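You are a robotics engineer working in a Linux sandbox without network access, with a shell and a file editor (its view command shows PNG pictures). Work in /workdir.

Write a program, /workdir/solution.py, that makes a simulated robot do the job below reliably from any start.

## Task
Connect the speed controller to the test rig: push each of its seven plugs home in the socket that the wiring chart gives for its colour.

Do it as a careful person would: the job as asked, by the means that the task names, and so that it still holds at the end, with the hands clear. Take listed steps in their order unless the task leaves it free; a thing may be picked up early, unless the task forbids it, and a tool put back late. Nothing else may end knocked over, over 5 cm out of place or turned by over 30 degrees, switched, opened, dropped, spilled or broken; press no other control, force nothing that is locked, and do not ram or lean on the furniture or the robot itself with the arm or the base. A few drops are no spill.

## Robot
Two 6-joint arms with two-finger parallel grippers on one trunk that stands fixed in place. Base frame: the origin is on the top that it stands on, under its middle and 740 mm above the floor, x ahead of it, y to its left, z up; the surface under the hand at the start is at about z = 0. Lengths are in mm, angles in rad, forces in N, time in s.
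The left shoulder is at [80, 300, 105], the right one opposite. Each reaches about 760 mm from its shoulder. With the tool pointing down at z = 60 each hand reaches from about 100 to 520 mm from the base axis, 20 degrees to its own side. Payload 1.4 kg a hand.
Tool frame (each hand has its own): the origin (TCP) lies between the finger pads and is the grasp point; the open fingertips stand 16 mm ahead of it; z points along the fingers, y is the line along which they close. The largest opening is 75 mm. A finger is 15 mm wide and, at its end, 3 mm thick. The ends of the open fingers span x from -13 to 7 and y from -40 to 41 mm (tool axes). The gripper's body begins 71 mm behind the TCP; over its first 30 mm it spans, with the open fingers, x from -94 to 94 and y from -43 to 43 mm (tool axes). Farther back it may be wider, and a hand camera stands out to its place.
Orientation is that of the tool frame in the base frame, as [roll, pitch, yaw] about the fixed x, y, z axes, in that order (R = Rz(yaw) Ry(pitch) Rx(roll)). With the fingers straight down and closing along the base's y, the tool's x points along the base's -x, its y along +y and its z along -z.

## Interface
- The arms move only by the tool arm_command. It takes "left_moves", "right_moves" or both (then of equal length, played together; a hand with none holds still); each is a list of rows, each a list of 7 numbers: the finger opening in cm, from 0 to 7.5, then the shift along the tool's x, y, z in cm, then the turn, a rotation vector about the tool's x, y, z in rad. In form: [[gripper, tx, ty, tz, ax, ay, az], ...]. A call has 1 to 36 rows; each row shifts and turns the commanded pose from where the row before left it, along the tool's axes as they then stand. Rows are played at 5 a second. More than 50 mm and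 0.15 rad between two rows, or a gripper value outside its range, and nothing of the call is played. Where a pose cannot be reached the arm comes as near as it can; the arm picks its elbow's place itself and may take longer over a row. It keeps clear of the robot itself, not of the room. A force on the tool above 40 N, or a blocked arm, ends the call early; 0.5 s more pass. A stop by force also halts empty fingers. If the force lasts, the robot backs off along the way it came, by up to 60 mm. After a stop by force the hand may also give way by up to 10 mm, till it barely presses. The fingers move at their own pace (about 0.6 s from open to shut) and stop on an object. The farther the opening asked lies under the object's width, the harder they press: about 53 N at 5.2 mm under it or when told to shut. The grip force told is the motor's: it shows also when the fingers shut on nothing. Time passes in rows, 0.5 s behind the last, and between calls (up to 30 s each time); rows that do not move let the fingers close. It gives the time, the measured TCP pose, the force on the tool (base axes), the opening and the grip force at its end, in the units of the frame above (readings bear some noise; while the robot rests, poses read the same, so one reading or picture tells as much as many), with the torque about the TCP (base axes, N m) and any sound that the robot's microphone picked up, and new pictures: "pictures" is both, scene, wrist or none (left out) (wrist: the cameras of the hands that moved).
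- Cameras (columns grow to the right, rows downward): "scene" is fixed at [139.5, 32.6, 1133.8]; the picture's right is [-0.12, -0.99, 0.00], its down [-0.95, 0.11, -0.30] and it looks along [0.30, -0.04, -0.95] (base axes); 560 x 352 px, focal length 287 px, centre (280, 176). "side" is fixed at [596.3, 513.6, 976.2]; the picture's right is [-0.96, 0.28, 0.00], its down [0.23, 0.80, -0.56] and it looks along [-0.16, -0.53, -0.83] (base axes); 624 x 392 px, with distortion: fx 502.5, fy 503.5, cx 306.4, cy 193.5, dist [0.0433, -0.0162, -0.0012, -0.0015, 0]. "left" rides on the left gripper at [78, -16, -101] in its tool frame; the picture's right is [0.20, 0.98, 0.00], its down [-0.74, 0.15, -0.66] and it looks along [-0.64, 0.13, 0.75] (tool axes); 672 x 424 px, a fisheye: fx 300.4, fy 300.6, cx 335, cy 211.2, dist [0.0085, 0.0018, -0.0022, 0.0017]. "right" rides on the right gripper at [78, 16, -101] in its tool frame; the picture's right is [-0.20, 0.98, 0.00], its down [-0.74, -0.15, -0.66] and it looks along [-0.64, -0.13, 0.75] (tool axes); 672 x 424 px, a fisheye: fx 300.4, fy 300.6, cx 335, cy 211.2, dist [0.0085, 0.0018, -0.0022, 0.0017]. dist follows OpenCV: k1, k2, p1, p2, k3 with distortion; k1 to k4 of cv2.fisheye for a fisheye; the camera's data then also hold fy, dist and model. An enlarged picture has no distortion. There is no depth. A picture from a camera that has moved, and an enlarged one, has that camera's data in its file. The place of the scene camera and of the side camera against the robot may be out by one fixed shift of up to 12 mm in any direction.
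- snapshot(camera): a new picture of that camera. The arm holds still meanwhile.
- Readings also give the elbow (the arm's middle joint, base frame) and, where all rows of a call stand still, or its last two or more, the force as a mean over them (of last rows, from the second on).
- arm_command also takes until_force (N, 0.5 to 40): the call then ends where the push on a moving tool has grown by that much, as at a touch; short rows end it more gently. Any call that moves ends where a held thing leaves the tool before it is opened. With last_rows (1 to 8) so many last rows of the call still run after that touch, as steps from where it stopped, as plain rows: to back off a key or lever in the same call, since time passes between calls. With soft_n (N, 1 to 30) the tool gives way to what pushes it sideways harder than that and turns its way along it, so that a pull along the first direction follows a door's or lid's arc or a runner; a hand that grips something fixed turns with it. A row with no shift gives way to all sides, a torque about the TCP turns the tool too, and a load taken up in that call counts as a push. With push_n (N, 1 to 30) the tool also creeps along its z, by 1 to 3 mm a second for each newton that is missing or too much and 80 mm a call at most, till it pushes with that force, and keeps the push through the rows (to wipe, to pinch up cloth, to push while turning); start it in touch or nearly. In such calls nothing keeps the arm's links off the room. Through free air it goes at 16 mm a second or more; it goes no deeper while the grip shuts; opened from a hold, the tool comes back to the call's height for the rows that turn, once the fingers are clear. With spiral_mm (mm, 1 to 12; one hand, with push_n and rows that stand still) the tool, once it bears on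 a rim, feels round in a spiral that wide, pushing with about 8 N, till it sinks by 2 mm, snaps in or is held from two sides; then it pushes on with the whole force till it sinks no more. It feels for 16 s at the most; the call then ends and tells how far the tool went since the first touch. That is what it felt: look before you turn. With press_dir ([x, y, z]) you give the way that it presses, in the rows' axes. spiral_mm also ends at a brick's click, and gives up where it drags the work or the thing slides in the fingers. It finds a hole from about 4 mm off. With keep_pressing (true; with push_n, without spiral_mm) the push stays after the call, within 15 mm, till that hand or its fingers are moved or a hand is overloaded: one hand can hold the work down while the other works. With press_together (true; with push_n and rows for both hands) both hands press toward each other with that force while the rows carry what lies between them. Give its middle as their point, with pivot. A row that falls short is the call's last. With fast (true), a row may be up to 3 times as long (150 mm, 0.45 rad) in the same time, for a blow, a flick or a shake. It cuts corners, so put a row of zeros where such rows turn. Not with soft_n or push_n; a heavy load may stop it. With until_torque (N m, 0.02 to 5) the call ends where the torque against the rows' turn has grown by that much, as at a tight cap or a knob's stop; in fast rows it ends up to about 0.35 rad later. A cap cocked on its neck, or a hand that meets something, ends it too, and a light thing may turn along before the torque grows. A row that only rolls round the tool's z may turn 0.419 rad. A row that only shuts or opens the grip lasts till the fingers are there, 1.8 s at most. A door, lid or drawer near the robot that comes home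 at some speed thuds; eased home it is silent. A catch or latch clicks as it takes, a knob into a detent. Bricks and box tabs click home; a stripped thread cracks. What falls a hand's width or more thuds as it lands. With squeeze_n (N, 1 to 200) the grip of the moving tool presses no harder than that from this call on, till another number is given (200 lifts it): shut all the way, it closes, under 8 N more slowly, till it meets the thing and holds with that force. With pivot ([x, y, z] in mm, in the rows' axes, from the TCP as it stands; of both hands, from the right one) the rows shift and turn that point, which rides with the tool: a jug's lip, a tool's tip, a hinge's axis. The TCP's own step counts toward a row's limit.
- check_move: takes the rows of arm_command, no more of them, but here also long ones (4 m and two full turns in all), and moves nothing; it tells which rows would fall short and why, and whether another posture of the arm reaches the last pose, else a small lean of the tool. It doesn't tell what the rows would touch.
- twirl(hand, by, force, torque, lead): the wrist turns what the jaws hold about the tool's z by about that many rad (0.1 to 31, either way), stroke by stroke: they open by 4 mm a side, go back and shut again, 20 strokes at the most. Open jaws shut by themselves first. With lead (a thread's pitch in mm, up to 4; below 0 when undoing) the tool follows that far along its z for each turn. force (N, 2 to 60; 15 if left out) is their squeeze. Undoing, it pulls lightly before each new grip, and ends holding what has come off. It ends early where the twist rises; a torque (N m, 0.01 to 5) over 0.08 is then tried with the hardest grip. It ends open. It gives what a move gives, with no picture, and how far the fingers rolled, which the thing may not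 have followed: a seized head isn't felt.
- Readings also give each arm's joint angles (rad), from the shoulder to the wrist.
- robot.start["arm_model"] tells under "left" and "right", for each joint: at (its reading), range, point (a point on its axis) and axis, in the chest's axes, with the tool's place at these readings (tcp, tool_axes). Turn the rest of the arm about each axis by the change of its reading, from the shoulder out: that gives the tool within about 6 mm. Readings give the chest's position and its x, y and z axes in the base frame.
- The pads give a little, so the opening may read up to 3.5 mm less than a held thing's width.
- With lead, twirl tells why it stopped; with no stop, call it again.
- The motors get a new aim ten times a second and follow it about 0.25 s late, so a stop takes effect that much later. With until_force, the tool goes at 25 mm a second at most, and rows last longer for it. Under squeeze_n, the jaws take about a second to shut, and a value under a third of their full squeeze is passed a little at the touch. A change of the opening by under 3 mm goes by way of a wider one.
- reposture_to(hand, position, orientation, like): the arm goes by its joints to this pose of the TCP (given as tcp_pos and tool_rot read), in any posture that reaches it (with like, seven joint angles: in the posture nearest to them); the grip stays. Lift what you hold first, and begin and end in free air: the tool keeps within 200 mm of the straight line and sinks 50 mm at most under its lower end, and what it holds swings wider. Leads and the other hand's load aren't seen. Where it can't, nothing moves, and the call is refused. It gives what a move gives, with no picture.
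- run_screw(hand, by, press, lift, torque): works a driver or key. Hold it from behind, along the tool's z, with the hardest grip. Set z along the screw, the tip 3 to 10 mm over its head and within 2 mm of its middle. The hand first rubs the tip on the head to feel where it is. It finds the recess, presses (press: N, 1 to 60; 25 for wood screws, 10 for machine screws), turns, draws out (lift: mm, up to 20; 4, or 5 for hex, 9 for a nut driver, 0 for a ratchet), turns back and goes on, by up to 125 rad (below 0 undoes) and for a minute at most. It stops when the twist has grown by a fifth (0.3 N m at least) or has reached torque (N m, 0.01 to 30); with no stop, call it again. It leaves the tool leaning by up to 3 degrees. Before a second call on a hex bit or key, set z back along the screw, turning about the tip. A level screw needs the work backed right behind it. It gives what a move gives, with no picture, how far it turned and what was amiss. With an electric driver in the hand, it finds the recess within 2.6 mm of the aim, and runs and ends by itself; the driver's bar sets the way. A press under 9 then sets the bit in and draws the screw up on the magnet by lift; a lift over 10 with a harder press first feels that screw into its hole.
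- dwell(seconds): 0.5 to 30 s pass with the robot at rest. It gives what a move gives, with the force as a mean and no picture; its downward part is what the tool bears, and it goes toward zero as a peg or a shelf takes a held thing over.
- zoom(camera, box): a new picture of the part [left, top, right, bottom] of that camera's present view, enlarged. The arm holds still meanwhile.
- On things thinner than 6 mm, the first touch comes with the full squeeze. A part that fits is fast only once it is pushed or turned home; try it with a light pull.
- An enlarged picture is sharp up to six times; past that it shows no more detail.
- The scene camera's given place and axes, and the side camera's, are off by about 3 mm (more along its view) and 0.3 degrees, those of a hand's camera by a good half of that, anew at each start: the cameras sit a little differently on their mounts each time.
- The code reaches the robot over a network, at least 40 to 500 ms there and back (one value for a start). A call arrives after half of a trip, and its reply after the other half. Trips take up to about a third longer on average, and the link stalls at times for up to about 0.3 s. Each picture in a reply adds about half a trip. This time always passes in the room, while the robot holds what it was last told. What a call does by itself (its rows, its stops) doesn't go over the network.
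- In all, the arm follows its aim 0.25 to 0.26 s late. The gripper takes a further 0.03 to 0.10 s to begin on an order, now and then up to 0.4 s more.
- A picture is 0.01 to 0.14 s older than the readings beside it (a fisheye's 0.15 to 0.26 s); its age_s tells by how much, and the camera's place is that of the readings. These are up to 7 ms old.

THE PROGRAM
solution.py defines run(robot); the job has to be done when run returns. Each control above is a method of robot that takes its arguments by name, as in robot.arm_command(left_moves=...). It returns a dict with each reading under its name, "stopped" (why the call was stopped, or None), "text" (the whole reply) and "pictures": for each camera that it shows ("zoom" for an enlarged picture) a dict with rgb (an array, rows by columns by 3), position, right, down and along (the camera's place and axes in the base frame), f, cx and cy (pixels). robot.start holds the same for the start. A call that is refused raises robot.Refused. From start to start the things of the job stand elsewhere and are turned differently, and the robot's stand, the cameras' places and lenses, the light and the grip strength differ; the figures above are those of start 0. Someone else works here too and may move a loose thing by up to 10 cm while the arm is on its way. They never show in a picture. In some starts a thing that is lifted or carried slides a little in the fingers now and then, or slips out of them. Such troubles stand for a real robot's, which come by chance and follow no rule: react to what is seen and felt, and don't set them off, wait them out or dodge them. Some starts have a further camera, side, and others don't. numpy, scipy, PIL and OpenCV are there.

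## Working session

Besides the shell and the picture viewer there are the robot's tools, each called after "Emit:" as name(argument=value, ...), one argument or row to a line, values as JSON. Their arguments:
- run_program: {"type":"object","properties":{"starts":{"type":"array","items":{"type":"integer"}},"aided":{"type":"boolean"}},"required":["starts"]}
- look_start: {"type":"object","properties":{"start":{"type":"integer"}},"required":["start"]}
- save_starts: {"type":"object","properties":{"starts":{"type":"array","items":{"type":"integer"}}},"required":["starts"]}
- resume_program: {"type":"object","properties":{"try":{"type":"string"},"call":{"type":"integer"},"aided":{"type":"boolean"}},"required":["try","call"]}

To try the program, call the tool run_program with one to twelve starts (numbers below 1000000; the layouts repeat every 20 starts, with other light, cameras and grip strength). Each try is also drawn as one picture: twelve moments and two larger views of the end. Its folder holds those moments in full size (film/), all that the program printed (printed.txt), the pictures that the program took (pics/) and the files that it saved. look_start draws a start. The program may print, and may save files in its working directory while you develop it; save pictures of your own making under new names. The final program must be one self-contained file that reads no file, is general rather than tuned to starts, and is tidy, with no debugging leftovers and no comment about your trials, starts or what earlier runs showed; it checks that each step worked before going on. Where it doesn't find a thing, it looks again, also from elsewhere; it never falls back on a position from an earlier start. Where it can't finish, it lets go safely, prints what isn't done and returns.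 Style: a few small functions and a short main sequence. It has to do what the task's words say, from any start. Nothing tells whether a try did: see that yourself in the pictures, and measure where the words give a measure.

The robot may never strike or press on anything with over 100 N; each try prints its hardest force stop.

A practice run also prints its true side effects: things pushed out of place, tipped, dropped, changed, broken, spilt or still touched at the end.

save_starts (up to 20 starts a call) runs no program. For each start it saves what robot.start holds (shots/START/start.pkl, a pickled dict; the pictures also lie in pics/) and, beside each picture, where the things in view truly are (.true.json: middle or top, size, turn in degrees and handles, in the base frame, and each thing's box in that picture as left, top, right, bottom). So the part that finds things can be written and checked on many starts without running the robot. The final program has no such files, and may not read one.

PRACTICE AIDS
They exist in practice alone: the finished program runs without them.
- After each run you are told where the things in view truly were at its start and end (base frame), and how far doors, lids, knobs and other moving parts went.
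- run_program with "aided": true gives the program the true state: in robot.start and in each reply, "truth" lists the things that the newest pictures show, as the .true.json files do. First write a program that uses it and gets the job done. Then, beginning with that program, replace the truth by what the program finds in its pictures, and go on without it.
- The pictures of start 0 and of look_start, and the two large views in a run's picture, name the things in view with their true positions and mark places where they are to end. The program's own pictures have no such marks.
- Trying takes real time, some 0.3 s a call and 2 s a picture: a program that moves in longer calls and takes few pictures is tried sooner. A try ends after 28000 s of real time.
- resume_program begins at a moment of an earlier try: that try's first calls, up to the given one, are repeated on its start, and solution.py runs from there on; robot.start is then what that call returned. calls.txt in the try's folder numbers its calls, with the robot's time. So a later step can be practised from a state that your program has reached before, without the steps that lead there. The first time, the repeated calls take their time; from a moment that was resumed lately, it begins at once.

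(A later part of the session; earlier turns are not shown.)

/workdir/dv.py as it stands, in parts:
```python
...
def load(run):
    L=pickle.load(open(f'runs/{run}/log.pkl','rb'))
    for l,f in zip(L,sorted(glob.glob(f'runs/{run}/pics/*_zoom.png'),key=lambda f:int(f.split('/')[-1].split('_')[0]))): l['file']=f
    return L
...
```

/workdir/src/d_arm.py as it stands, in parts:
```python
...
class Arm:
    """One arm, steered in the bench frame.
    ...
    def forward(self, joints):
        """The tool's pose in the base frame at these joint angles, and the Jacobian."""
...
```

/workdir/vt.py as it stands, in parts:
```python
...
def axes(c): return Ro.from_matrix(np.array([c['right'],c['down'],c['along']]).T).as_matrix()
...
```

```bash
cd /workdir && cat src/c_read.py src/d_arm.py src/e_plan.py
```

```text
# ---------------------------------------------------------------- the wiring chart

def reading_plane(middle, down):
    """A frame on a surface that is read from the robot's side: x to the right, y down the page."""
    return np.vstack([np.c_[(0, -1, 0), down, np.cross((0, -1, 0), down), middle], (0, 0, 0, 1)])


def label_word(view, y):
    """The word on the label over a socket, cut out as a picture of its ink, or None."""
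    plane = inv(view.camera) @ reading_plane((np.mean(LABEL_X), y, RIG_TOP), (-1, 0, 0))
    flat = view.flatten(view.grey, plane, 2 * LABEL_HALF - 3, np.ptp(LABEL_X) - 6, 4)
    ink = np.clip(1 - flat / (np.percentile(flat, 90) + 1), 0, 1)
    marks = ink > 0.6 * ink.max()
    rows, columns = np.flatnonzero(marks.sum(1) > 8), np.flatnonzero(marks.sum(0) > 3)
    if not (len(rows) and len(columns)):
        return None
    return ink[rows[0]:rows[-1] + 1, columns[0]:columns[-1] + 1]


def chart_rows(view):
    """For each coloured swatch on the wall behind the rig, the line of ink to its right."""
    above = functools.partial(view.flatten, plane=inv(view.camera) @ reading_plane(CHART_GUESS, (0, 0, -1)),
                              width=900, height=640, scale=0.8)
    patches = []
    for colour in HUES:
        solid = cv2.erode((above(colour_fields(view, colour)[0]) > 0.6).astype(np.uint8), np.ones((7, 7)))
        _, _, stats, middles = cv2.connectedComponentsWithStats(solid)
        patches += [(colour, *middle) for stat, middle in zip(stats[1:], middles[1:]) if 70 < stat[4] < 1400]
    columns = [{colour: (x, y) for colour, x, y in patches if abs(x - edge) < 10} for _, edge, _ in patches]
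    swatches = max(columns, key=len, default={})
    if len(swatches) < len(HUES):
        return {}
    pitch = np.median(np.diff(sorted(y for _, y in swatches.values())))
    grey = above(view.grey)
    ink = 1 - grey / (cv2.morphologyEx(grey, cv2.MORPH_CLOSE, np.ones((11, 11))) + 1)
    return {colour: cv2.getRectSubPix(ink, (int(12 * pitch), int(1.2 * pitch)), (x + 7 * pitch, y))
            for colour, (x, y) in swatches.items()}


def word_score(line, word):
    """How well the word, at any likely size, matches somewhere along the line."""
    scores = []
    for height in np.geomspace(0.3, 0.62, 25) * len(line):
        small = cv2.resize(word, None, fx=height / len(word), fy=height / len(word), interpolation=cv2.INTER_AREA)
        small = cv2.GaussianBlur(np.pad(small, ((2, 2), (4, 4))), (0, 0), 1.0)
        scores.append(cv2.matchTemplate(cv2.GaussianBlur(line, (0, 0), 0.7), small, cv2.TM_CCOEFF_NORMED).max())
    return max(scores)


def match_words(lines, words):
    """Each colour's socket number, or None unless every line clearly names its own label.

    White has no swatch that stands out from the paper; it gets the label that is left.
    """
    if not lines or any(word is None for word in words):
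        return None
    scores = np.array([[word_score(line, word) for word in words] for line in lines.values()])
    best, ranked = scores.argmax(1), np.sort(scores)
    note('chart', list(lines), best, (100 * ranked[:, -2:].T).round().tolist())  # dev
    left = set(range(len(words))) - set(best)
    if len(left) > 1 or ranked[:, -1].min() < 0.7 or (ranked[:, -1] - ranked[:, -2]).min() < 0.05:
        return None
    return {**dict(zip(lines, map(int, best))), "white": left.pop()}


# ---------------------------------------------------------------- an arm and its camera

def camera_pose(picture):
    axes = np.transpose([picture["right"], picture["down"], picture["along"]])
    return pose(picture["position"], Rotation.from_matrix(axes).as_rotvec())


class Arm:
    """One arm, steered in the bench frame.

    Its readings are off by some degrees, so each sight of the rig feeds a Kalman filter that
    holds the joint offsets, the bench's place and a rest error that fades as the arm moves on.
    """

    SPREAD = np.r_[[0.02] * 3, [0.06] * 3, 60, 60, 2, 0.003, 0.003, 0.05, [0.7] * 3, [0.004] * 3]

    def __init__(self, robot, side):
        self.robot, self.side, self.sign = robot, side, 1 if side == "left" else -1
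        model, chest = robot.start["arm_model"][side], np.array(robot.start["chest position"])
        self.turning = np.ptp(model["range"], axis=1) > 0
        self.zero, self.limits, points, axes = (np.array(model[key], float)[self.turning]
                                                for key in ("at", "range", "point", "axis"))
        self.axes = list(zip(points + chest, unit(axes)))
        self.tip = pose(model["tcp"] + chest, Rotation.from_matrix(model["tool_axes"]).inv().as_rotvec())
        self.read(robot.start)
        self.command, self.opening = self.joints, 75.0
        self.latched = self.popped = False  # what the plugs' catches were heard to do
        self.lens = robot.start["pictures"][side]
        self.mount = inv(self.forward(self.joints)[0]) @ camera_pose(self.lens)
        self.bench, self.errors, self.doubt = np.eye(4), np.zeros(18), np.diag(self.SPREAD ** 2)

    def forward(self, joints):
        """The tool's pose in the base frame at these joint angles, and the Jacobian."""
        chain, lines = np.eye(4), []
        for (point, axis), angle in zip(self.axes, joints - self.zero):
            lines.append((apply(chain, point), chain[:3, :3] @ axis))
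            link = pose(point, axis * angle)
            link[:3, 3] -= link[:3, :3] @ point
            chain = chain @ link
        chain, (points, axes) = chain @ self.tip, np.transpose(lines, (1, 0, 2))
        return chain, np.c_[np.cross(axes, chain[:3, 3] - points), axes].T

    def inverse(self, goal, joints, offsets=0.0, margin=0.04):
        """The joint angles nearest to a base-frame pose, and by how far they miss it."""
        weights, best, stride = np.array([1, 1, 1, 200, 200, 200.0]), (joints, np.inf), 0.3
        for _ in range(40):
            tool, jacobian = self.forward(joints + offsets)
            error = weights * np.r_[goal[:3, 3] - tool[:3, 3], twist(goal @ inv(tool))[3:]]
            miss, slope = np.linalg.norm(error), weights[:, None] * jacobian
            best, stride = ((joints, miss), stride) if miss < best[1] else (best, stride / 2)
            if miss < 0.01 or stride < 1e-3:
                break
            step = np.linalg.solve(slope.T @ slope + (1 + 5 * miss) * np.eye(6), slope.T @ error)
            step *= min(1.0, stride / np.abs(step).max())
            joints = np.clip(joints + step, self.limits[:, 0] + margin, self.limits[:, 1] - margin)
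        return best

    def tool(self, errors=None):
        """Where the tool truly is, in the bench frame."""
        errors = self.errors if errors is None else errors
        return (inv(self.bench @ pose(errors[6:9], errors[9:12]))
                @ self.forward(self.joints + errors[:6])[0] @ pose(errors[12:15], errors[15:]))

    def solve(self, goal, near):
        """The joint readings that truly put the tool at a bench-frame pose, and the miss."""
        errors = self.errors
        goal = self.bench @ pose(errors[6:9], errors[9:12]) @ goal @ inv(pose(errors[12:15], errors[15:]))
        return self.inverse(goal, near, errors[:6])

    def reaches(self, goal, margin=0.1):
        """Whether the arm gets to this pose with so many rad left at every joint."""
        joints, miss = self.solve(goal, self.zero * (1, 1, 1, 0.5, 1, 1))
        stretch = np.linalg.norm((self.bench @ goal)[:2, 3] - self.axes[0][0][:2])
        return (miss < 1 and ARM_REACH[0] < stretch < ARM_REACH[1] and joints[1] > LEAN_LIMIT
                and np.abs(self.limits - joints[:, None]).min() > margin)

    def learn(self, bench_seen, information):
        """Take in where the camera sees the bench."""
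        def misfit(errors):
            return twist(inv(bench_seen) @ inv(self.tool(errors) @ self.mount))

        errors, prior = self.errors, inv(self.doubt)
        for _ in range(3):
            now = misfit(errors)
            slope = np.transpose([(misfit(errors + 1e-4 * e) - now) / 1e-4 for e in np.eye(18)])
            self.doubt = inv(prior + slope.T @ information @ slope)
            errors = errors - self.doubt @ (slope.T @ information @ now + prior @ (errors - self.errors))
        self.errors = errors

    def read(self, reply):
        tool = pose(reply[f"{self.side}_tcp_pos"],
                    Rotation.from_euler("xyz", reply[f"{self.side}_tool_rot"]).as_rotvec())
        self.joints = self.inverse(tool, np.array(reply[f"{self.side}_joint angles"])[self.turning], margin=-1)[0]
        self.gap, self.force = reply[f"{self.side}_finger_gap"], np.array(reply[f"{self.side}_ft_force"])

    def play(self, targets, **options):
        """Command these joint angles, in one row each if that is allowed; return what stopped the arm."""
        before, stopped, path = self.joints, None, []
        for start, end in zip((self.command, *targets), targets):
            change = twist(inv(self.forward(start)[0]) @ self.forward(end)[0])
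            steps = int(max(np.linalg.norm(change[:3]) / 40, np.linalg.norm(change[3:]) / 0.13)) + 1
            path += list(np.linspace(start, end, steps + 1)[1:])
        while len(path) and not stopped:
            poses = [self.forward(joints)[0] for joints in (self.command, *path[:36])]
            rows = [[self.opening / 10, *map(float, twist(inv(a) @ b) / [10, 10, 10, 1, 1, 1])]
                    for a, b in zip(poses, poses[1:])]
            reply = self.robot.arm_command(**{f"{self.side}_moves": rows}, **options)
            self.read(reply)
            stopped = reply["stopped"]
            for sound in re.findall("snap|pop", " ".join(re.findall("heard:.*", reply["text"]))):
                self.latched, self.popped = sound == "snap", self.popped or sound == "pop"
            self.command, path = self.joints if stopped else path[:36][-1], path[36:]
        kept = np.r_[np.ones(12), np.full(6, np.exp(-np.abs(self.joints - before).max() / 0.4))]
        self.errors = kept * self.errors
        self.doubt = np.outer(kept, kept) * self.doubt + np.diag((1 - kept ** 2) * self.SPREAD ** 2)
        return stopped

    def go(self, *goals, speed=30.0, **options):
        """Move through free air on straight lines, by speed mm a row, allowing for friction."""
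        path, start = [self.joints], self.tool()
        for goal in goals:
            change = twist(inv(start) @ goal)
            steps = int(max(np.linalg.norm(change[:3]) / speed, np.linalg.norm(change[3:]) / 0.11)) + 1
            for share in np.arange(1, steps + 1) / steps:
                path.append(self.solve(start @ pose(share * change[:3], share * change[3:]), path[-1])[0])
            start = goal
        ahead = path[-1] - path[max(0, len(path) - 3)]
        lead = np.where(np.abs(ahead) > 6e-4, 0.5 * JOINT_SLACK * np.sign(ahead), self.command - self.joints)
        stopped = self.play([joints + lead for joints in path[1:] + path[-1:]], **options)
        self.command = self.joints + np.clip(self.command - self.joints, -1.3 * JOINT_SLACK, 1.3 * JOINT_SLACK)
        if stopped:
            raise Setback(f"the {self.side} arm was stopped: {stopped}")

    def settle(self, goal, tolerance, point=(0, 0, 0), tries=4):
        """Correct the pose until a point that rides with the tool is where the goal puts it."""
        for _ in range(tries):
            if (np.linalg.norm(apply(self.tool(), point) - apply(goal, point)) < tolerance
                    and np.linalg.norm(twist(inv(goal) @ self.tool())[3:]) < 0.02):
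                return
            self.go(goal)

    def press(self, goal, point, *forces):
        """Bear along the bench's x with each force in turn, at a point that rides with the tool.

        The joints are soft, so each is commanded beyond the goal by as much as its load bends it.
        """
        joints = self.solve(goal, self.joints)[0]
        tool, jacobian = self.forward(joints + self.errors[:6])
        way, lever = tool[:3, :3] @ goal[0, :3], tool[:3, :3] @ point
        bend = jacobian.T @ np.r_[way, np.cross(lever, way)] / 1000 / JOINT_STIFFNESS
        path = [self.command]
        for force in forces:
            change = joints + force * bend - path[-1]
            steps = int(np.abs(change).max() / 0.07) + 1
            path += list(path[-1] + np.outer(np.arange(1, steps + 1) / steps, change))
        self.play(path[1:])

    def set_fingers(self, opening):
        self.opening = opening
        self.play([self.command] * 2)

    def holds_plug(self):
        return self.opening == 0 and GAP_HELD[0] < self.gap < GAP_HELD[1]

    def look(self, points):
        """An enlarged picture that covers these points of the bench frame."""
        rays = unit(apply(inv(self.tool() @ self.mount), points))
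        at = self.lens["f"] * np.minimum(np.arccos(rays[:, 2:]), 0.85) * unit(rays[:, :2])
        at = np.clip(at + (self.lens["cx"], self.lens["cy"]), 12, np.subtract(self.lens["rgb"].shape[1::-1], 12))
        box = [int(edge) for edge in (*(at.min(0) - 10), *(at.max(0) + 10))]
        picture = self.robot.zoom(camera=self.side, box=box)["pictures"]["zoom"]
        return View(picture, self.tool() @ self.mount, self.mount, self.gap)

    def sight_rig(self, view, taken, slacks=(12, 0), hidden=None):
        """Correct the arm's and the view's pose by the rig in it; tell whether it was found."""
        for slack in slacks:
            seen, share, information = fit_rig(view, inv(view.camera), taken, slack, hidden)
            change = inv(self.tool()) @ inv(seen) @ inv(self.mount)
            note('    rig [%d] %.2f' % (view.n, share), tw(change))  # dev
            if share > (0.7 if np.linalg.norm(change[:3, 3]) < 10 else 0.9):
                self.learn(seen, information)
                view.camera = self.tool() @ self.mount
                return True
        return False

    def find_camera(self):
        """Where the camera sits on the hand, told by where it sees the open fingertips."""
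        tips = np.array([(7, sign * (self.gap / 2 + 1), 16) for sign in (1, -1)])
        view = self.look(apply(self.tool(), np.vstack([tips + (0, 12, 10), tips - (0, 12, 10)])))
        dark = -np.log(view.rgb.max(axis=2) + 20)
        halo = FINGER_END + 2 * np.sign(FINGER_END - (-3, 0, -1)) * (1, 1, 0) + (0, 0, 2) * (FINGER_END[:, 2:] == 0)
        across = []
        for tip, flip in zip(tips, ((1, 1, 1), (1, -1, 1))):
            patches = [(halo * flip, -1.0), (FINGER_END * flip, 1.0)]
            found = match(view, dark, [inv(self.mount) @ pose(tip)], lambda _: patches, 7, 6)[1]
            ray = self.mount[:3, :3] @ unit(found[:3, 3])
            across.append(np.eye(3) - np.outer(ray, ray))
            view.tips = getattr(view, 'tips', []) + [(found, FINGER_END*flip, 0)]  # dev
        return np.linalg.solve(sum(across), sum(a @ tip for a, tip in zip(across, tips)))


# ---------------------------------------------------------------- what is known, and planning

class Job:
    """The arms, the wiring, where the loose plugs were last seen and which are home."""

    def __init__(self, robot):
        self.arms, self.active = [Arm(robot, "left"), Arm(robot, "right")], None
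        self.troubles = (Setback, robot.Refused)
        self.wiring, self.lying, self.first_y = {}, {}, {}
        self.home, self.laid_aside = set(), set()
        self.setbacks = dict.fromkeys(COLOURS, 0)

    def seat(self, colour, depth=0.0):
        """The plug's pose when it is home, or when it lacks -depth of that."""
        return pose((depth - BODY_FRONT, SOCKET_Y[self.wiring[colour]], SOCKET_Z))

    def taken(self):
        return [self.wiring[colour] for colour in self.home]

    def missing(self):
        return [colour for colour in COLOURS if colour not in self.home and colour not in self.lying]

    def inserters(self, colour):
        """The arms that reach this plug's socket with ease, the nearer one first."""
        seat = self.seat(colour)
        near = sorted(self.arms, key=lambda arm: -arm.sign * seat[1, 3])
        return [arm for arm in near if arm.reaches(seat @ GRIP, 0.35)] or near[:1]


def raised(matrix, height):
    """The pose lifted straight up to at least this height."""
    return pose((0, 0, max(0.0, height - matrix[2, 3]))) @ matrix


def hand_clearance(job, colour, tool, opening):
    """How far the hand stays from the rig, what stands behind it, the wall and the other plugs."""
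    shares = np.linspace(0, 0.5, 5)[:, None, None, None]
    points = apply(tool, np.vstack([(part[:, None] * shares + part * (1 - shares)).reshape(-1, 3)
                                    for part in hand_parts(opening)]))
    boxes = [(pose((125, 0, 0)), (125, RIG_HALF, RIG_TOP)), (pose((125 + RIG_DEPTH, 0, 0)), (125, RIG_HALF, 170)),
             (pose((0, SIDE_WALL - 200, 0)), (999, 220, 999))]
    boxes += [(job.seat(other), (32, 11, 8)) for other in job.home - {colour}]
    boxes += [(at @ pose((2, 0, 0)), (23, 11, 8)) for other, at in job.lying.items() if other != colour]
    return min(np.linalg.norm(np.maximum(np.abs(apply(inv(at), points)) - half, 0), axis=1).min()
               for at, half in boxes)


def plan_grip(job, arm, colour, plug):
    """The tool's pose and opening for taking a plug from behind, leaning aside if need be, or None."""
    upright = level(plug[:3, 3], heading(plug))
    for lean, opening in itertools.product((0, 10, -10, 20, -20), (36, 29)):
        lift = opening / 2 * np.sin(np.radians(abs(lean)))
        tool = upright @ pose((0, 0, lift), (np.radians(lean), 0, 0)) @ GRIP
        if (hand_clearance(job, colour, tool, opening) > 3 and arm.reaches(tool)
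                and arm.reaches(pose((0, 0, HOVER)) @ tool, 0.05)):
            return tool, opening
    return None


def lead_course(job, colour):
    """Points on the bench near which this plug's lead will lie once the plug is home."""
    socket, bend = job.seat(colour)[1, 3], apply(job.lying[colour], (-70, 0, 0))[1]
    back = np.arange(30.0, 170.0, 5)
    return np.c_[-back, np.interp(back, (40, 170), (socket, np.clip(bend, socket - 50, socket + 50)))]


def in_the_way(job, colour, room=LEAD_ROOM):
    """The loose plugs that this one's lead would cover or come close to."""
    course = lead_course(job, colour)
    return [other for other, at in job.lying.items() if other != colour
            and np.linalg.norm(course - apply(at, (-5, 0, 0))[:2], axis=1).min() < room]


def waits_for(job, colour, other):
    """Where two leads must cross, the inner one goes first; the other way round they would twist."""
    crossing = (job.first_y[colour] - job.first_y[other]) * (job.wiring[colour] - job.wiring[other]) < 0
    return crossing and abs(job.first_y[other]) < abs(job.first_y[colour])


def next_colour(job):
    """The plug that waits for the fewest others and covers the fewest that could go before it."""
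    def trouble(colour):
        covered = [other for other in in_the_way(job, colour, 65) if not waits_for(job, other, colour)]
        return (job.setbacks[colour] // 3, sum(waits_for(job, colour, other) for other in job.lying),
                len(covered), abs(job.first_y[colour]))
    return min(job.lying, key=trouble)


def arm_for(job, colour):
    """An arm that can take the plug, if possible one that also reaches its socket."""
    plug, able = job.lying[colour], job.inserters(colour)
    near = sorted(job.arms, key=lambda arm: -arm.sign * plug[1, 3])
    for arm in sorted(near, key=lambda arm: arm not in able):
        if plan_grip(job, arm, colour, plug):
            return arm
    return near[0]


def relay_place(job, colour, taker):
    """Where a plug is best left for the other hand."""
    return level((-120, job.seat(colour)[1, 3] - 90 * taker.sign, 8), 15 * taker.sign)


def cell(points):
    """Where points of the bench frame lie in a bench map."""
    return (np.asarray(points)[..., :2] - (-300, -450)) / 2


def bench_maps(view, colour, plug):
    """Maps of the bench without this plug and its lead: what is not bare, and where other leads lie."""
    above = functools.partial(view.flatten, plane=inv(view.camera) @ pose((-150, 0, 3)),
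                              width=300, height=900, scale=0.5)
    coloured = {name: above(colour_fields(view, name)[0]) for name in {*HUES, colour}}
    light = np.log(above(cv2.GaussianBlur(view.rgb, (0, 0), 1) * (1 - view.hand[..., None])) + 25)
    used = (cv2.morphologyEx(light, cv2.MORPH_GRADIENT, np.ones((3, 3))).max(2) > 0.15).astype(np.uint8)
    used[cv2.dilate(coloured.pop(colour), np.ones((7, 7))) > 0.4] = 0
    paint(used, cell(apply(plug, box_corners((0, 0, 0), (34, 22, 0)))), 0)
    leads = np.maximum.reduce(list(coloured.values()))
    used[(light.max(2) < np.log(26)) | (leads > 0.5)] = 1
    return used, leads


def free_spot(job, view, colour, wish, arms, makes_way_for=None):
    """A bare place near the wished pose where all these arms can take the plug.

    It is within the lead's length and, if that can be had, on this side of the other leads.
    """
    plug = job.lying[colour]
    used, leads = bench_maps(view, colour, plug)
    for point in lead_course(job, makes_way_for) if makes_way_for else ():
        cv2.circle(used, tuple(map(int, cell(point))), int(LEAD_ROOM - 22) // 2, 1, -1)
    room = 2 * cv2.distanceTransform(1 - used, cv2.DIST_L2, 5)
    spots = np.mgrid[-175:-49:5, -350:351:5, 8:9].reshape(3, -1).T
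    spine = spots[:, None] + np.outer((-18, -5, 8, 18), wish[:3, 0])
    way = np.linspace(plug[:3, 3], spots, 50, axis=1)
    span = np.linalg.norm(spots - CONTROLLER, axis=1)
    length = max(np.linalg.norm(at[:3, 3] - CONTROLLER) for at in (plug, job.seat(colour)))
    cost = (np.linalg.norm(spots - wish[:3, 3], axis=1) + 0.3 * span + 5 * np.maximum(span - length, 0)
            + 120 * (view.sample(leads, cell(way)).max(1) > 0.4)
            - 12 * np.minimum(view.sample(room, cell(spine)).min(1), 24))
    view.room = room  # dev
    for spot in spots[np.argsort(cost)[:400:2]]:
        if all(plan_grip(job, arm, colour, level(spot, heading(wish))) for arm in arms):
            note('    spot', spot, 'wish', wish[:2, 3], 'room', view.sample(room, cell(spot + np.outer((-18, -5, 8, 18), wish[:3, 0]))[None]))  # dev
            return level(spot, heading(wish))
    raise Setback("there is no free place to lay it")
```

```bash
cd /workdir && cat src/f_steps.py src/z_dev.py src/zz_drop.txt
```

```text
# ---------------------------------------------------------------- looking round

def take_turn(job, arm):
    """Let this arm alone, or none, work over the bench: draw back the other if it is out."""
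    other = job.active
    if other not in (None, arm):
        other.opening = 75.0
        other.go(raised(other.tool(), TRAVEL_Z), inv(other.bench) @ hand_pose((290, 325 * other.sign, 185), 0, 15))
    job.active = arm


def calibrate_camera(arm):
    """Correct the hand camera's given place, by the fingertips against three backgrounds."""
    places = []
    for x, y, z, tilt in ((260, 310, 130, 0), (400, 260, 240, 60), (250, 320, 170, 10)):
        arm.go(hand_pose((x, y * arm.sign, z), 0, tilt))
        places.append(arm.find_camera())
    note('    mount shift', (np.array(places) - arm.mount[:3, 3]).round(1).tolist())  # dev
    arm.mount = pose(np.median(places, axis=0) - arm.mount[:3, 3]) @ arm.mount


def find_rig(arm):
    """Fix the arm's bench frame.  Till then, its poses are in the base frame."""
    for x, y, z, tilt in ((300, 90, 200, 40), (260, 60, 190, 36), (330, 150, 220, 35), (230, 20, 180, 28)):
        arm.go(hand_pose((x, y * arm.sign, z), -8 * arm.sign, tilt))
        view = arm.look(box_corners((x + 190, 0, 35), (0, 420, 45)))
        seen, share, information = search_rig(view, view.camera[2, :3])
        note(arm.side, 'rig share %.2f' % share)  # dev
        if share > 0.9:
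            bench = view.camera @ seen
            arm.bench = level((*bench[:2, 3], 0), heading(bench))
            arm.learn(seen, information)
            return
    raise Setback("the rig was not found")


def read_wiring(arm):
    """Each colour's socket, by the labels and the chart; from other places if the words are not clear."""
    for y, z, tilt in ((110, 420, 68), (40, 420, 72), (190, 420, 64), (90, 370, 76), (140, 450, 70)):
        arm.go(hand_pose((-110, y - 20, 220), -8, 30))
        words = []
        for group in np.split(SOCKET_Y, (2, 5)):
            view = arm.look(box_corners((18, group.mean(), 45), (25, 120, 35)))
            arm.sight_rig(view, (), (25, 0))
            words += [label_word(view, socket) for socket in group]
        arm.go(hand_pose((-130, y, z), -0.1 * y, tilt))
        wiring = match_words(chart_rows(arm.look(box_corners(CHART_GUESS, (0, 330, 200)))), words)
        arm.go(hand_pose((-150, 130, 220), 0, 28))
        if wiring:
            return wiring
    raise Setback("the wiring chart could not be read")


def look_over(job, arm, y, x=-190, z=190, tilt=15):
    """Look down on the bench round y and note where the loose plugs lie."""
    take_turn(job, arm)
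    arm.opening = 75.0
    arm.go(raised(arm.tool(), TRAVEL_Z), hand_pose((x, arm.sign * max(arm.sign * y, 60), z), 0, tilt))
    view = arm.look(box_corners((x + 5 * tilt + 10, y, 0), (125, 210, 0)))
    arm.sight_rig(view, job.taken(), (25, 0))
    for colour in set(COLOURS) - job.home:
        found = plug_on_bench(view, colour, 0.45)
        if found is not None:
            job.lying[colour] = found
            job.first_y.setdefault(colour, found[1, 3])
            note('    see [%d]' % view.n, colour, view.score, tw(found)[[0, 1, 2, 3, 5]])  # dev
    return view


def search(job):
    """Look for the plugs whose place is not known, from one place after another."""
    for place, y in itertools.product(((-190, 190, 15), (-130, 160, 12), (-200, 135, 0)), (170, 40, 310)):
        for arm in sorted(job.arms, key=lambda arm: arm is not job.active):
            if job.missing():
                look_over(job, arm, arm.sign * y, *place)


def is_home(plug, seat):
    return plug[0, 3] > seat[0, 3] - HOME_GAP and abs(plug[1, 3] - seat[1, 3]) < HOME_GAP


def look_at_socket(job, arm, colour):
    """The pose of the plug in this colour's socket, or None; of two looks, the one that is deeper."""
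    seat, seen = job.seat(colour), []
    take_turn(job, arm)
    arm.opening = 75.0
    for offset in ((-50, 0, 85), (-25, 12 * arm.sign, 55)):
        arm.go(raised(arm.tool(), 100), pose(offset) @ seat @ GRIP)
        view = arm.look(box_corners(seat[:3, 3], (30, 75, 35)))
        arm.sight_rig(view, job.taken())
        plug = plug_in_socket(view, seat)
        note('  check [%d]' % view.n, colour, view.score, None if plug is None else tw(inv(seat) @ plug)[:3])  # dev
        if plug is not None and is_home(plug, seat):
            return plug
        seen += [] if plug is None else [plug]
    return max(seen, key=lambda plug: plug[0, 3], default=None)


# ---------------------------------------------------------------- handling a plug

def measure_grip(arm, grip):
    """Where the held plug sits in the hand, if it is held well."""
    view = arm.look(apply(arm.tool() @ grip, box_corners((0, 0, 0), (22, 22, 18))))
    found = plug_in_hand(view, arm.mount, grip)
    note('    in hand [%d]' % view.n, view.score, None if found is None else tw(GRIP @ found)[[0, 1, 2, 4]], 'gap', arm.gap)  # dev
    if found is None or not arm.holds_plug() or (np.abs(twist(GRIP @ found)) > (7, 3, 6, 0.2, 0.25, 0.2)).any():
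        raise Setback("it does not sit well in the fingers")
    return found


def grasp(arm, tool):
    """Come down to this pose and shut the fingers on the plug."""
    arm.go(pose((0, 0, 25)) @ tool, tool, speed=15)
    arm.settle(tool, 1.5, tries=3)
    arm.set_fingers(0)
    note('    closed', arm.gap, tw(inv(tool) @ arm.tool()))  # dev
    if not arm.holds_plug():
        raise Setback("the fingers did not close on the plug alone")


def pick(job, arm, colour):
    """Take the plug off the bench, looking at it again from close by till it is where it was thought."""
    plug, steady = job.lying.pop(colour), False
    for _ in range(4):
        tool, arm.opening = plan_grip(job, arm, colour, plug) or (None, arm.opening)
        if tool is None:
            raise Setback("the hand cannot get at it")
        if steady:
            return grasp(arm, tool)
        above = pose((0, 0, HOVER)) @ tool
        arm.go(*[raised(above, TRAVEL_Z)] * int(arm.tool()[2, 3] > TRAVEL_Z), above)
        view = arm.look(np.vstack([apply(plug, box_corners((0, 0, 0), (50, 50, 0))),
                                   box_corners((0, apply(plug, (40, 0, 0))[1], SOCKET_Z), (0, 60, 20))]))
        arm.sight_rig(view, job.taken())
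        found = plug_on_bench(view, colour, 0.28)
        if found is None:
            break
        note('    plug [%d]' % view.n, view.score, tw(inv(plug) @ found), 'opening', arm.opening)  # dev
        steady = (np.linalg.norm(found[:3, 3] - plug[:3, 3]) < 12 and found[:3, 0] @ plug[:3, 0] > 0.95)
        plug = found
    raise Setback("it is no longer where it was")


def carry(arm, goal):
    """Lift the plug over the others, clear of the rig, and bring it to the goal."""
    start = raised(arm.tool() @ inv(GRIP), CARRY_Z)
    clear = pose((min(0.0, -60 - start[0, 3]), 0, 0)) @ start
    arm.go(*(at @ GRIP for at in (start, clear, raised(goal, CARRY_Z), goal)), speed=12, until_force=SNAG_FORCE)
    note('    carried', arm.force, 'gap', arm.gap)  # dev
    if not arm.holds_plug():
        raise Setback("it slipped on the way")


def let_go(arm):
    """Open the fingers and draw them up and away."""
    arm.set_fingers(32.0)
    arm.go(pose((0, 0, HOVER)) @ arm.tool() @ pose((0, 0, -10)), speed=15)


def lay_down(arm, spot):
    carry(arm, pose((0, 0, 6)) @ spot)
    arm.go(spot @ GRIP, speed=3)
    let_go(arm)


def nose_offset(job, arm, colour, grip):
    """How far the held plug's nose is from where it will be at home."""
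    return apply(inv(job.seat(colour)) @ arm.tool() @ grip, (NOSE_TIP, 0, 0)) - (NOSE_TIP, 0, 0)


def line_up(job, arm, colour, grip):
    """Bring the nose to the socket's mouth, measuring plug and socket on the way."""
    sighted = False
    for depth, slacks in ((-40, (8, 0)), (-16, (0,))):
        arm.settle(job.seat(colour, depth) @ inv(grip), 2, tries=2)
        grip = measure_grip(arm, grip)
        view = arm.look(box_corners(job.seat(colour, BODY_FRONT)[:3, 3], (0, 120, 40)))
        held = np.zeros_like(view.hand)
        paint(held, view.pixels(apply(inv(arm.mount) @ grip, box_corners((3, 0, 0), (25, 12, 10)))), 1.0)
        sighted |= arm.sight_rig(view, job.taken(), slacks, held)
    if not sighted:
        raise Setback("the socket is not to be seen")
    for _ in range(5):
        arm.go(job.seat(colour, -14) @ inv(grip))
        if np.linalg.norm(nose_offset(job, arm, colour, grip)[1:]) < 0.8:
            break
    note('    tip', nose_offset(job, arm, colour, grip), _)  # dev
    return grip


def bear(job, arm, colour, grip, aim, *forces):
    """Aim the held plug at this offset from home and bear on it; return the offset that it then has."""
    if not arm.holds_plug():
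        raise Setback("it slipped at the socket")
    arm.press(pose(aim) @ job.seat(colour) @ inv(grip), apply(grip, (20, 0, 0)), *forces)
    note('    press', np.round(aim, 1), forces, 'tip', nose_offset(job, arm, colour, grip), arm.force)  # dev
    return nose_offset(job, arm, colour, grip)


def feel_in(job, arm, colour, grip):
    """Ease the nose into the socket, correcting the aim as it bears on the rim; tell whether it went in."""
    aside = np.zeros(3)
    for depth, forces in [(-11, (1, 2, 2))] * 2 + [(-8, (3, 4, 4)), (-6, (5, 6, 6, 6)), (-6, (2, 6, 6, 6))]:
        offset = bear(job, arm, colour, grip, aside + (depth, 0, 0), *forces)
        if offset[0] > -6.5:
            return True
        aside -= offset * (0, 0.7, 0.7)
    return False


def square_grip(job, arm, colour, grip):
    """Let the socket hold a plug that is tipped in the fingers, and take it anew; return the grip."""
    if twist(GRIP @ grip)[4] > -0.06:  # tipped farther nose up, the fingers would meet the rig too soon
        return grip
    offset = bear(job, arm, colour, grip, nose_offset(job, arm, colour, grip), 0, 0)
    note('    regrip')  # dev
    arm.set_fingers(30.0)
    grasp(arm, job.seat(colour, offset[0]) @ GRIP)
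    return inv(GRIP)


def push_home(job, arm, colour, grip):
    """Push the plug in till it snaps and try it with a light pull; tell whether it holds."""
    push = functools.partial(bear, job, arm, colour, grip)
    for force in PUSH_FORCES:
        rest = push((0, 0, 0), force, force, 0)
        if arm.latched:
            break
    push(rest, -PULL_FORCE, -PULL_FORCE)
    holds = push(rest, 0, 0)[0] > rest[0] - 2.5
    push((0, 0, 0), 8, 8, 0, 0)
    return holds and arm.latched


def insert(job, arm, colour):
    """Seat the plug that is held in front of its socket."""
    grip = inv(GRIP)
    for _ in range(3):
        grip, arm.latched = line_up(job, arm, colour, grip), False
        if feel_in(job, arm, colour, grip):
            grip = square_grip(job, arm, colour, grip)
            if push_home(job, arm, colour, grip):
                job.home.add(colour)
                return let_go(arm)
        bear(job, arm, colour, grip, (-18, 0, 0), -PULL_FORCE, 0, 0)
    raise Setback("it does not go home")


def reseat(job, arm, colour, plug, afresh):
    """Take hold of a plug that is in its socket but not home; push it on, or else draw it out and seat it anew."""
    arm.opening, arm.latched = 36.0, colour in job.home
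    grasp(arm, job.seat(colour, plug[0, 3] + BODY_FRONT) @ GRIP)
    if not afresh and push_home(job, arm, colour, inv(GRIP)):
        job.home.add(colour)
        return let_go(arm)
    job.home.discard(colour)
    bear(job, arm, colour, inv(GRIP), (-18, 0, 0), -PULL_FORCE, 0, 0)
    insert(job, arm, colour)


def put_back(arm, place):
    """After a setback, bring what is still held back to its place, or else just down, and lift the hand."""
    if arm.opening == 0 and arm.gap > 10 and np.linalg.norm((arm.tool() - place @ GRIP)[:3, 3]) > 15:
        with contextlib.suppress(Setback):
            carry(arm, pose((0, 0, 6)) @ place)
        with contextlib.suppress(Setback):
            here = arm.tool() @ inv(GRIP)
            low = level((min(here[0, 3], -35), here[1, 3], 10), heading(here)) @ GRIP
            arm.go(raised(low, arm.tool()[2, 3]), low, speed=6, until_force=SNAG_FORCE)
    let_go(arm)


@contextlib.contextmanager
def attempt(job, arm, colour, place):
    """Run a step on a plug; if it fails, put the plug back and find out where things lie now."""
    try:
        yield
    except job.troubles as trouble:
        print(f"{colour} plug: {trouble}")
        note('!!', colour, trouble)  # dev
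        job.setbacks[colour] += 1
        job.lying.pop(colour, None)
        put_back(arm, place)
        look_over(job, arm, place[1, 3])
        search(job)


# ---------------------------------------------------------------- the job

def survey(job):
    """Find the rig with both arms, read the wiring and find the plugs."""
    for arm in job.arms:
        calibrate_camera(arm)
    for arm in reversed(job.arms):
        take_turn(job, arm)
        find_rig(arm)
    job.wiring = read_wiring(job.active)
    search(job)


def move_plug(job, colour, wish, takers=(), makes_way_for=None):
    """Lay a plug on a free spot near the wished pose, where the takers can get at it too."""
    arm, plug = arm_for(job, colour), job.lying[colour]
    with attempt(job, arm, colour, plug):
        view = look_over(job, arm, (plug[1, 3] + 2 * wish[1, 3]) / 3)
        spot = free_spot(job, view, colour, wish, [arm, *takers], makes_way_for)
        pick(job, arm, colour)
        lay_down(arm, spot)
        look_over(job, arm, spot[1, 3])
        search(job)


def work_on(job, colour):
    """Do the next thing for this plug: clear its way, pass it to the other hand, or seat it."""
    blockers = [other for other in in_the_way(job, colour) if other not in job.laid_aside]
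    arm, able, plug = arm_for(job, colour), job.inserters(colour), job.lying[colour]
    note('==', colour, 'subject', blockers[0] if blockers else colour, arm.side, 'blockers', blockers)  # dev
    if blockers:
        job.laid_aside.add(blockers[0])
        move_plug(job, blockers[0], job.lying[blockers[0]], makes_way_for=colour)
    elif arm not in able:
        move_plug(job, colour, relay_place(job, colour, able[0]), able[:1])
    else:
        with attempt(job, arm, colour, plug):
            look_over(job, arm, plug[1, 3])
            pick(job, arm, colour)
            carry(arm, job.seat(colour, -40))
            insert(job, arm, colour)


def check_socket(job, colour):
    """See whether this plug is home, and seat it again if it is only partly in."""
    arm = job.inserters(colour)[0]
    for tries in range(3):
        plug = look_at_socket(job, arm, colour)
        if plug is not None and colour in job.home and is_home(plug, job.seat(colour)):
            return
        if plug is None or tries == 2:
            return job.home.discard(colour)
        with attempt(job, arm, colour, level((-80, plug[1, 3], 8))):
            reseat(job, arm, colour, plug, afresh=tries > 0)


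def connect_all(job):
    """Seat plug after plug; check the sockets when one is heard to pop out, and at the end."""
    for _ in range(MOST_STEPS):
        if not job.lying or any(arm.popped for arm in job.arms):
            for colour in sorted(set(COLOURS) - set(job.lying), key=job.wiring.get):
                check_socket(job, colour)
            for arm in job.arms:
                arm.popped = False
            search(job)
        if not job.lying:
            return
        work_on(job, next_colour(job))


def run(robot):
    job = Job(robot)
    try:
        survey(job)
        connect_all(job)
    except job.troubles as trouble:
        print(f"Giving up: {trouble}")
    with contextlib.suppress(*job.troubles):
        take_turn(job, None)
    undone = [colour for colour in COLOURS if colour not in job.home]
    print("Not connected: " + ", ".join(undone) if undone else "All seven plugs are home.")


# ======== development only
import pickle, time, traceback
np.set_printoptions(precision=1, suppress=True, linewidth=200)
cv2.setNumThreads(1)
def tw(T): t=twist(T);t[3:]=np.degrees(t[3:]);return t
LOG=[];NOTES=[]
def note(*a): NOTES.append(' '.join(map(str,a)))
class Spy:
    def __init__(s,robot): s.r=robot;s.start=robot.start;s.Refused=robot.Refused;s.n=0;s.t=0;s.truth=None
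    def __getattr__(s,name):
        def f(**k):
            o=getattr(s.r,name)(**k);s.n+=1;s.t=o.get('time_s',s.t);s.truth=o.get('truth') or s.truth
            if name=='arm_command':
                extra=[l for l in o['text'].split('\n') if l and 'joints allow' not in l and 'stops so far' not in l and not l.startswith('stopped') and not l.startswith(('left_','right_','time_s','chest'))]
                if extra or o['stopped']: note('  *[%d] %.0fs'%(s.n,s.t),o['stopped'] or '',' | '.join(extra)[:300])
            return o
        return f
_look=Arm.look
def look(s,points):
    v=_look(s,points);v.n=s.robot.n+1
    LOG.append(dict(n=v.n,t=s.robot.t,side=s.side,camera=v.camera.copy(),mount=s.mount.copy(),gap=s.gap,f=v.f,centre=v.centre,fn=[f.name for f in traceback.extract_stack()[-4:-1]],joints=s.joints.copy(),view=v))
    if len(LOG)>6: flush(LOG[-7])
    return v
def flush(l):
    if 'view' in l: v=l.pop('view');l['after']=v.camera;l['notes']={k:getattr(v,k) for k in ('tips','plugs','room') if hasattr(v,k)}
Arm.look=look
_play=Arm.play;WALL=[999.]
def play(s,targets,**k):
    if s.side=='right':
        for j in targets:
            chain=np.eye(4)
            for (p,a),ang in list(zip(s.axes,j-s.zero))[:2]:
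                l=pose(p,a*ang);l[:3,3]-=l[:3,:3]@p;chain=chain@l
            ELBOW.append(apply(chain,s.axes[2][0])[1])
        WALL[0]=s.bench[1,3]-500
    return _play(s,targets,**k)
ELBOW=[];Arm.play=play
_run=run
def run(robot):
    t=time.process_time();spy=Spy(robot)
    try: _run(spy)
    except Exception: print(traceback.format_exc()[-900:])
    for l in LOG: flush(l)
    pickle.dump(LOG,open('log.pkl','wb'));open('notes.txt','w').write('\n'.join(NOTES)+'\n')
    print('elbow room %.0f'%(min(ELBOW)-WALL[0]-57), ''.join(n.split()[1][0]+('' if n.split()[1]==n.split()[3] else '(%s)'%n.split()[3][0]) for n in NOTES if n.startswith('==')), 'cpu %.0f s, robot %.0f s, calls %d, pictures %d'%(time.process_time()-t,spy.t,spy.n,len(LOG)))

# ---- fault injection: open the fingers part way through some carries
DROP=dict(n=0,rng=None,left=3)
_play2=Arm.play
def play2(s,targets,**k):
    if DROP['rng'] is None: DROP['rng']=np.random.default_rng(int(s.robot.start['pictures']['scene']['rgb'].sum())%100000)
    r=DROP['rng']
    if 'until_force' in k and len(targets)>10 and s.holds_plug() and DROP['left'] and r.random()<0.4:
        DROP['left']-=1;cut=int(len(targets)*r.uniform(0.25,0.98))
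        _play2(s,targets[:cut],**k);s.opening=26;_play2(s,[s.command]*3);s.opening=0;_play2(s,[s.command]*3)
        note('!! DROP at',tw(s.tool()@inv(GRIP))[[0,1,2,5]]);return 'dropped on purpose'
    return _play2(s,targets,**k)
Arm.play=play2
_note_look=look_over
def look_over(job,arm,*a,**k):
    v=_note_look(job,arm,*a,**k)
    try: T=[(t['name'].split()[0],np.round(apply(inv(arm.bench),t['centre'])).astype(int).tolist(),t.get('yaw'),t.get('tilt'),t.get('foot_top_z')) for t in (arm.robot.truth['things'] if isinstance(arm.robot.truth,dict) else arm.robot.truth) if 'plug' in t['name'] and t['name'].split()[0] not in job.home] if arm.robot.truth else ''
    except Exception as e: T=repr(e)+str(arm.robot.truth)[:300]
    if any(job.setbacks.values()): note('    truth [%d]'%v.n,T)
    return v
```

```bash
cd /workdir && cat lib.py | head -60; cat t_reach.py | head -40; ls runs | tail -20; head -c 1500 runs/014_start40/calls.txt
```

```text
import glob,pickle,mont,time,json,sys,os
for _f in sorted(glob.glob('/workdir/src/[a-y]_*.py')): exec(compile(open(_f).read(),_f,'exec'))
np.set_printoptions(precision=2,suppress=True,linewidth=190)
def rdpose(o,h): return pose(o[h+'_tcp_pos'],Rotation.from_euler('xyz',o[h+'_tool_rot']).as_rotvec())
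def campose(c):
    T=np.eye(4);T[:3,:3]=Rotation.from_matrix(np.array([c['right'],c['down'],c['along']]).T).as_matrix();T[:3,3]=c['position'];return T

def tw(T): t=twist(T);t[3:]=np.degrees(t[3:]);return t
def dots(im,uv,col=(255,0,0),r=1):
    for p in uv:
        if abs(p).max()<3000: cv2.circle(im,(int(p[0]*8),int(p[1]*8)),int(8*r),col,-1,cv2.LINE_AA,3)
def bgr(im): return np.ascontiguousarray(np.clip(im,0,255).astype('u1')[...,::-1])
cv2.setNumThreads(1)
def note(*a): pass
from lib import *
class R: start=pickle.load(open('shots/0/start.pkl','rb'))
A={h:Arm(R,h) for h in('left','right')}
GRIP = hand_pose((-11,0,11.5),0,30)
def ok(a,T):
    q,m=a.solve(T,a.zero*[1,1,1,0.5,1,1]);mar=np.minimum(q-a.limits[:,0],a.limits[:,1]-q)
    return m<1,mar.min(),mar.argmin(),q
for face,y0 in ((490,70),(490,-30),(390,20)):
    for a in A.values(): a.bench=level((face,y0,0))
    print('face',face,'y0',y0)
    for h,a in A.items():
        print(' ',h,'sockets',' '.join('%s%.2f/%d'%('' if r[0] else 'X',r[1],r[2]) for r in [ok(a,pose((-13,y,38))@GRIP) for y in SOCKET_Y]))
    for hd in (-45,0,45,90):
        print('  heading',hd,end=' ')
        for x in (-150,-90):
          print('x',x,end=' ')
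          for h,a in A.items():
            ys=[y for y in range(-350,351,25) if all((lambda r:r[0] and r[1]>.12)(ok(a,level((x,y,z),hd)@GRIP)) for z in (8,60))]
            print(h[0],(min(ys),max(ys)) if ys else None,end=' ')
        print()
    for h,a in A.items():
        s=a.sign
        print(' ',h,[(lambda r:(r[0],round(r[1],2),r[2]))(ok(a,T)) for T in (hand_pose((-100,130*s,500),-12*s,53),hand_pose((-100,130*s,420),-12*s,62),hand_pose((-110,100*s,300),0,12),hand_pose((-160,160*s,260),0,5),hand_pose((-200,330*s,190),0,15))])
013_start38
013_start39
014_start40
014_start41
014_start42
014_start43
014_start44
014_start45
014_start46
014_start47
014_start48
014_start49
014_start50
014_start51
015_start0
015_start2
015_start4
015_start5
015_start6
015_start7
1 2.0 s arm_command
2 2.4 s zoom
3 5.8 s arm_command
4 6.2 s zoom
5 9.2 s arm_command
6 9.6 s zoom
7 11.9 s arm_command
8 12.3 s zoom
9 15.7 s arm_command
10 16.1 s zoom
11 19.1 s arm_command
12 19.5 s zoom
13 22.5 s arm_command
14 22.8 s zoom
15 30.4 s arm_command
16 33.1 s arm_command
17 33.5 s zoom
18 40.1 s arm_command
19 40.5 s zoom
20 41.2 s zoom
21 42.0 s zoom
22 44.8 s arm_command
23 45.2 s zoom
24 49.2 s arm_command
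25 51.0 s arm_command
26 51.4 s zoom
27 54.6 s arm_command
28 57.3 s arm_command
29 57.6 s zoom
30 63.8 s arm_command
31 66.3 s arm_command
32 66.7 s zoom
33 73.4 s arm_command
34 73.8 s zoom
35 76.4 s arm_command
36 77.9 s arm_command
37 85.2 s arm_command
38 86.6 s arm_command
39 88.1 s arm_command
40 90.0 s arm_command
41 94.6 s arm_command
42 95.0 s zoom
43 99.0 s arm_command
44 99.4 s zoom
45 106.4 s arm_command
46 106.8 s zoom
47 109.2 s arm_command
48 110.5 s arm_command
49 111.8 s arm_command
50 113.2 s arm_command
51 122.5 s arm_command
52 123.8 s arm_command
53 124.2 s zoom
54 124.9 s zoom
55 126.6 s arm_command
56 127.9 s arm_command
57 128.3 s zoom
58 129.0 s zoom
59 130.7 s arm_command
60 132.1 s arm_command
61 133.4 s arm_command
62 134.7 s arm_command
63 136.0 s arm_command
64 137.5 s arm_command
65 139.0 s arm_command
66 140.5 s arm_command
67 143.4 s arm_command
68 144.9 s arm_command
69 146.4 s arm_command
70 148.9 s arm_command
71 150.4 s arm_command
72 152.3 s arm_command
73 155.3 s arm_command
74 157.6 s arm_command
75 158.0 s zoom
76
```

```bash
cd /workdir && cat > t_stretch.py <<'EOF'
from lib import *
class R: start=pickle.load(open('shots/0/start.pkl','rb'))
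A={h:Arm(R,h) for h in('left','right')}
rows=[]
for d in sorted(glob.glob('runs/01[345]_*')):
    try: L=pickle.load(open(d+'/log.pkl','rb'))
    except Exception as e: continue
    p=[];s=[]
    for l in L:
        a=A[l['side']];st=np.linalg.norm(a.forward(l['joints'])[0][:2,3]-a.axes[0][0][:2])
        if l['fn'][-1]=='pick': p.append(int(st))
        if l['fn'][-1]=='line_up': s.append(int(st))
    print(d[5:], 'pick',sorted(p)[:3],sorted(p)[-2:],'lineup',sorted(s)[:1],sorted(s)[-3:])
EOF
python t_stretch.py; grep -n "!!\|\*\[" runs/015_start*/notes.txt | grep -v "snap\|DROP" | cut -c1-220 | head -40
```

```text
013_start22 pick [331, 349, 358] [439, 458] lineup [366] [454, 477, 495]
013_start25 pick [223, 224, 224] [309, 363] lineup [272] [383, 391, 406]
013_start27 pick [320, 349, 351] [573, 585] lineup [364] [458, 472, 491]
013_start28 pick [323, 331, 335] [417, 454] lineup [366] [470, 489, 490]
013_start31 pick [280, 309, 360] [427, 431] lineup [372] [464, 464, 482]
013_start33 pick [273, 309, 330] [430, 434] lineup [371] [462, 480, 480]
013_start34 pick [309, 318, 326] [399, 409] lineup [372] [546, 560, 561]
013_start35 pick [258, 314, 327] [428, 428] lineup [371] [460, 462, 479]
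013_start36 pick [307, 323, 324] [404, 431] lineup [370] [464, 464, 478]
013_start37 pick [313, 314, 363] [441, 442] lineup [371] [464, 467, 484]
013_start38 pick [282, 311, 328] [429, 431] lineup [372] [460, 462, 479]
013_start39 pick [301, 304, 305] [394, 431] lineup [368] [512, 524, 525]
014_start40 pick [276, 312, 318] [434, 437] lineup [370] [456, 464, 477]
014_start41 pick [255, 288, 319] [426, 428] lineup [370] [460, 464, 481]
014_start42 pick [288, 332, 348] [440, 459] lineup [367] [455, 476, 494]
014_start43 pick [256, 328, 338] [423, 425] lineup [371] [458, 462, 482]
014_start44 pick [261, 314, 345] [412, 425] lineup [368] [457, 463, 478]
014_start45 pick [165, 225, 257] [315, 363] lineup [271] [406, 478, 494]
014_start46 pick [287, 316, 326] [448, 457] lineup [369] [465, 491, 509]
014_start47 pick [279, 310, 320] [463, 463] lineup [365] [455, 471, 492]
014_start48 pick [313, 322, 338] [419, 456] lineup [367] [453, 468, 490]
014_start49 pick [235, 244, 291] [394, 396] lineup [323] [441, 442, 442]
014_start50 pick [265, 316, 324] [423, 441] lineup [370] [459, 461, 478]
014_start51 pick [266, 307, 330] [424, 435] lineup [371] [461, 463, 483]
015_start0 pick [311, 312, 315] [540, 555] lineup [373] [460, 463, 480]
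015_start2 pick [287, 332, 347] [441, 456] lineup [367] [454, 475, 496]
015_start4 pick [315, 344, 350] [427, 432] lineup [369] [462, 479, 480]
015_start5 pick [167, 226, 258] [315, 363] lineup [273] [480, 493, 494]
015_start6 pick [288, 316, 325] [446, 453] lineup [370] [468, 491, 508]
015_start7 pick [283, 311, 318] [460, 464] lineup [364] [454, 472, 491]
runs/015_start0/notes.txt:47:!! blue the left arm was stopped: dropped on purpose
runs/015_start0/notes.txt:92:!! yellow the right arm was stopped: dropped on purpose
runs/015_start0/notes.txt:111:!! purple the right arm was stopped: dropped on purpose
runs/015_start0/notes.txt:256:  *[277] 537s stopped in row 17 (left hand): the force on the tool changed by as much as was asked; the commanded pose now lies on the row's line, as far along as the tool got 
runs/015_start0/notes.txt:257:!! orange the left arm was stopped: stopped in row 17 (left hand): the force on the tool changed by as much as was asked; the commanded pose now lies on the row's line, as far along as the t
runs/015_start0/notes.txt:270:  *[291] 574s stopped in row 16 (left hand): the force on the tool changed by as much as was asked; the commanded pose now lies on the row's line, as far along as the tool got 
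runs/015_start0/notes.txt:271:!! orange the left arm was stopped: stopped in row 16 (left hand): the force on the tool changed by as much as was asked; the commanded pose now lies on the row's line, as far along as the t
runs/015_start0/notes.txt:284:!! orange the fingers did not close on the plug alone
runs/015_start0/notes.txt:296:  *[317] 635s stopped in row 15 (left hand): the force on the tool changed by as much as was asked; the commanded pose now lies on the row's line, as far along as the tool got 
runs/015_start0/notes.txt:297:!! orange the left arm was stopped: stopped in row 15 (left hand): the force on the tool changed by as much as was asked; the commanded pose now lies on the row's line, as far along as the t
runs/015_start0/notes.txt:299:  *[320] 644s stopped in row 1 (left hand): the force on the tool passed its limit at 40 N (the readings are from after the stop); the commanded pose is now the measured one 
runs/015_start0/notes.txt:309:!! orange it is no longer where it was
runs/015_start0/notes.txt:320:!! orange the fingers did not close on the plug alone
runs/015_start0/notes.txt:368:  *[390] 794s stopped in row 14 (left hand): the force on the tool changed by as much as was asked; the commanded pose now lies on the row's line, as far along as the tool got 
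runs/015_start0/notes.txt:369:!! orange the left arm was stopped: stopped in row 14 (left hand): the force on the tool changed by as much as was asked; the commanded pose now lies on the row's line, as far along as the t
runs/015_start0/notes.txt:417:  *[446] 909s stopped in row 10 (left hand): the force on the tool changed by as much as was asked; the commanded pose now lies on the row's line, as far along as the tool got 
runs/015_start0/notes.txt:418:!! orange the left arm was stopped: stopped in row 10 (left hand): the force on the tool changed by as much as was asked; the commanded pose now lies on the row's line, as far along as the t
runs/015_start0/notes.txt:420:  *[448] 917s stopped in row 5 (left hand): the force on the tool changed by as much as was asked; the commanded pose now lies on the row's line, as far along as the tool got 
runs/015_start0/notes.txt:421:  *[449] 918s stopped in row 1 (left hand): the force on the tool passed its limit at 40 N (the readings are from after the stop); the commanded pose is now the measured one 
runs/015_start0/notes.txt:436:  *[468] 966s  heard: pop
runs/015_start0/notes.txt:438:!! orange it slipped on the way
runs/015_start0/notes.txt:463:!! yellow the hand cannot get at it
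runs/015_start0/notes.txt:476:!! yellow the hand cannot get at it
runs/015_start0/notes.txt:488:!! yellow the hand cannot get at it
runs/015_start0/notes.txt:499:!! yellow the hand cannot get at it
runs/015_start0/notes.txt:512:!! yellow the hand cannot get at it
runs/015_start0/notes.txt:524:!! yellow the hand cannot get at it
runs/015_start0/notes.txt:536:!! yellow the hand cannot get at it
runs/015_start0/notes.txt:549:!! yellow the hand cannot get at it
runs/015_start0/notes.txt:561:!! yellow the hand cannot get at it
runs/015_start0/notes.txt:575:!! yellow the hand cannot get at it
runs/015_start2/notes.txt:56:!! red the left arm was stopped: dropped on purpose
runs/015_start2/notes.txt:94:!! red the left arm was stopped: dropped on purpose
runs/015_start2/notes.txt:108:!! red the left arm was stopped: dropped on purpose
runs/015_start4/notes.txt:30:!! green the right arm was stopped: dropped on purpose
runs/015_start4/notes.txt:50:!! blue the left arm was stopped: dropped on purpose
runs/015_start4/notes.txt:68:!! blue the left arm was stopped: dropped on purpose
runs/015_start4/notes.txt:87:!! blue it does not sit well in the fingers
runs/015_start4/notes.txt:293:!! blue it is no longer where it was
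runs/015_start5/notes.txt:60:!! red the left arm was stopped: dropped on purpose
```

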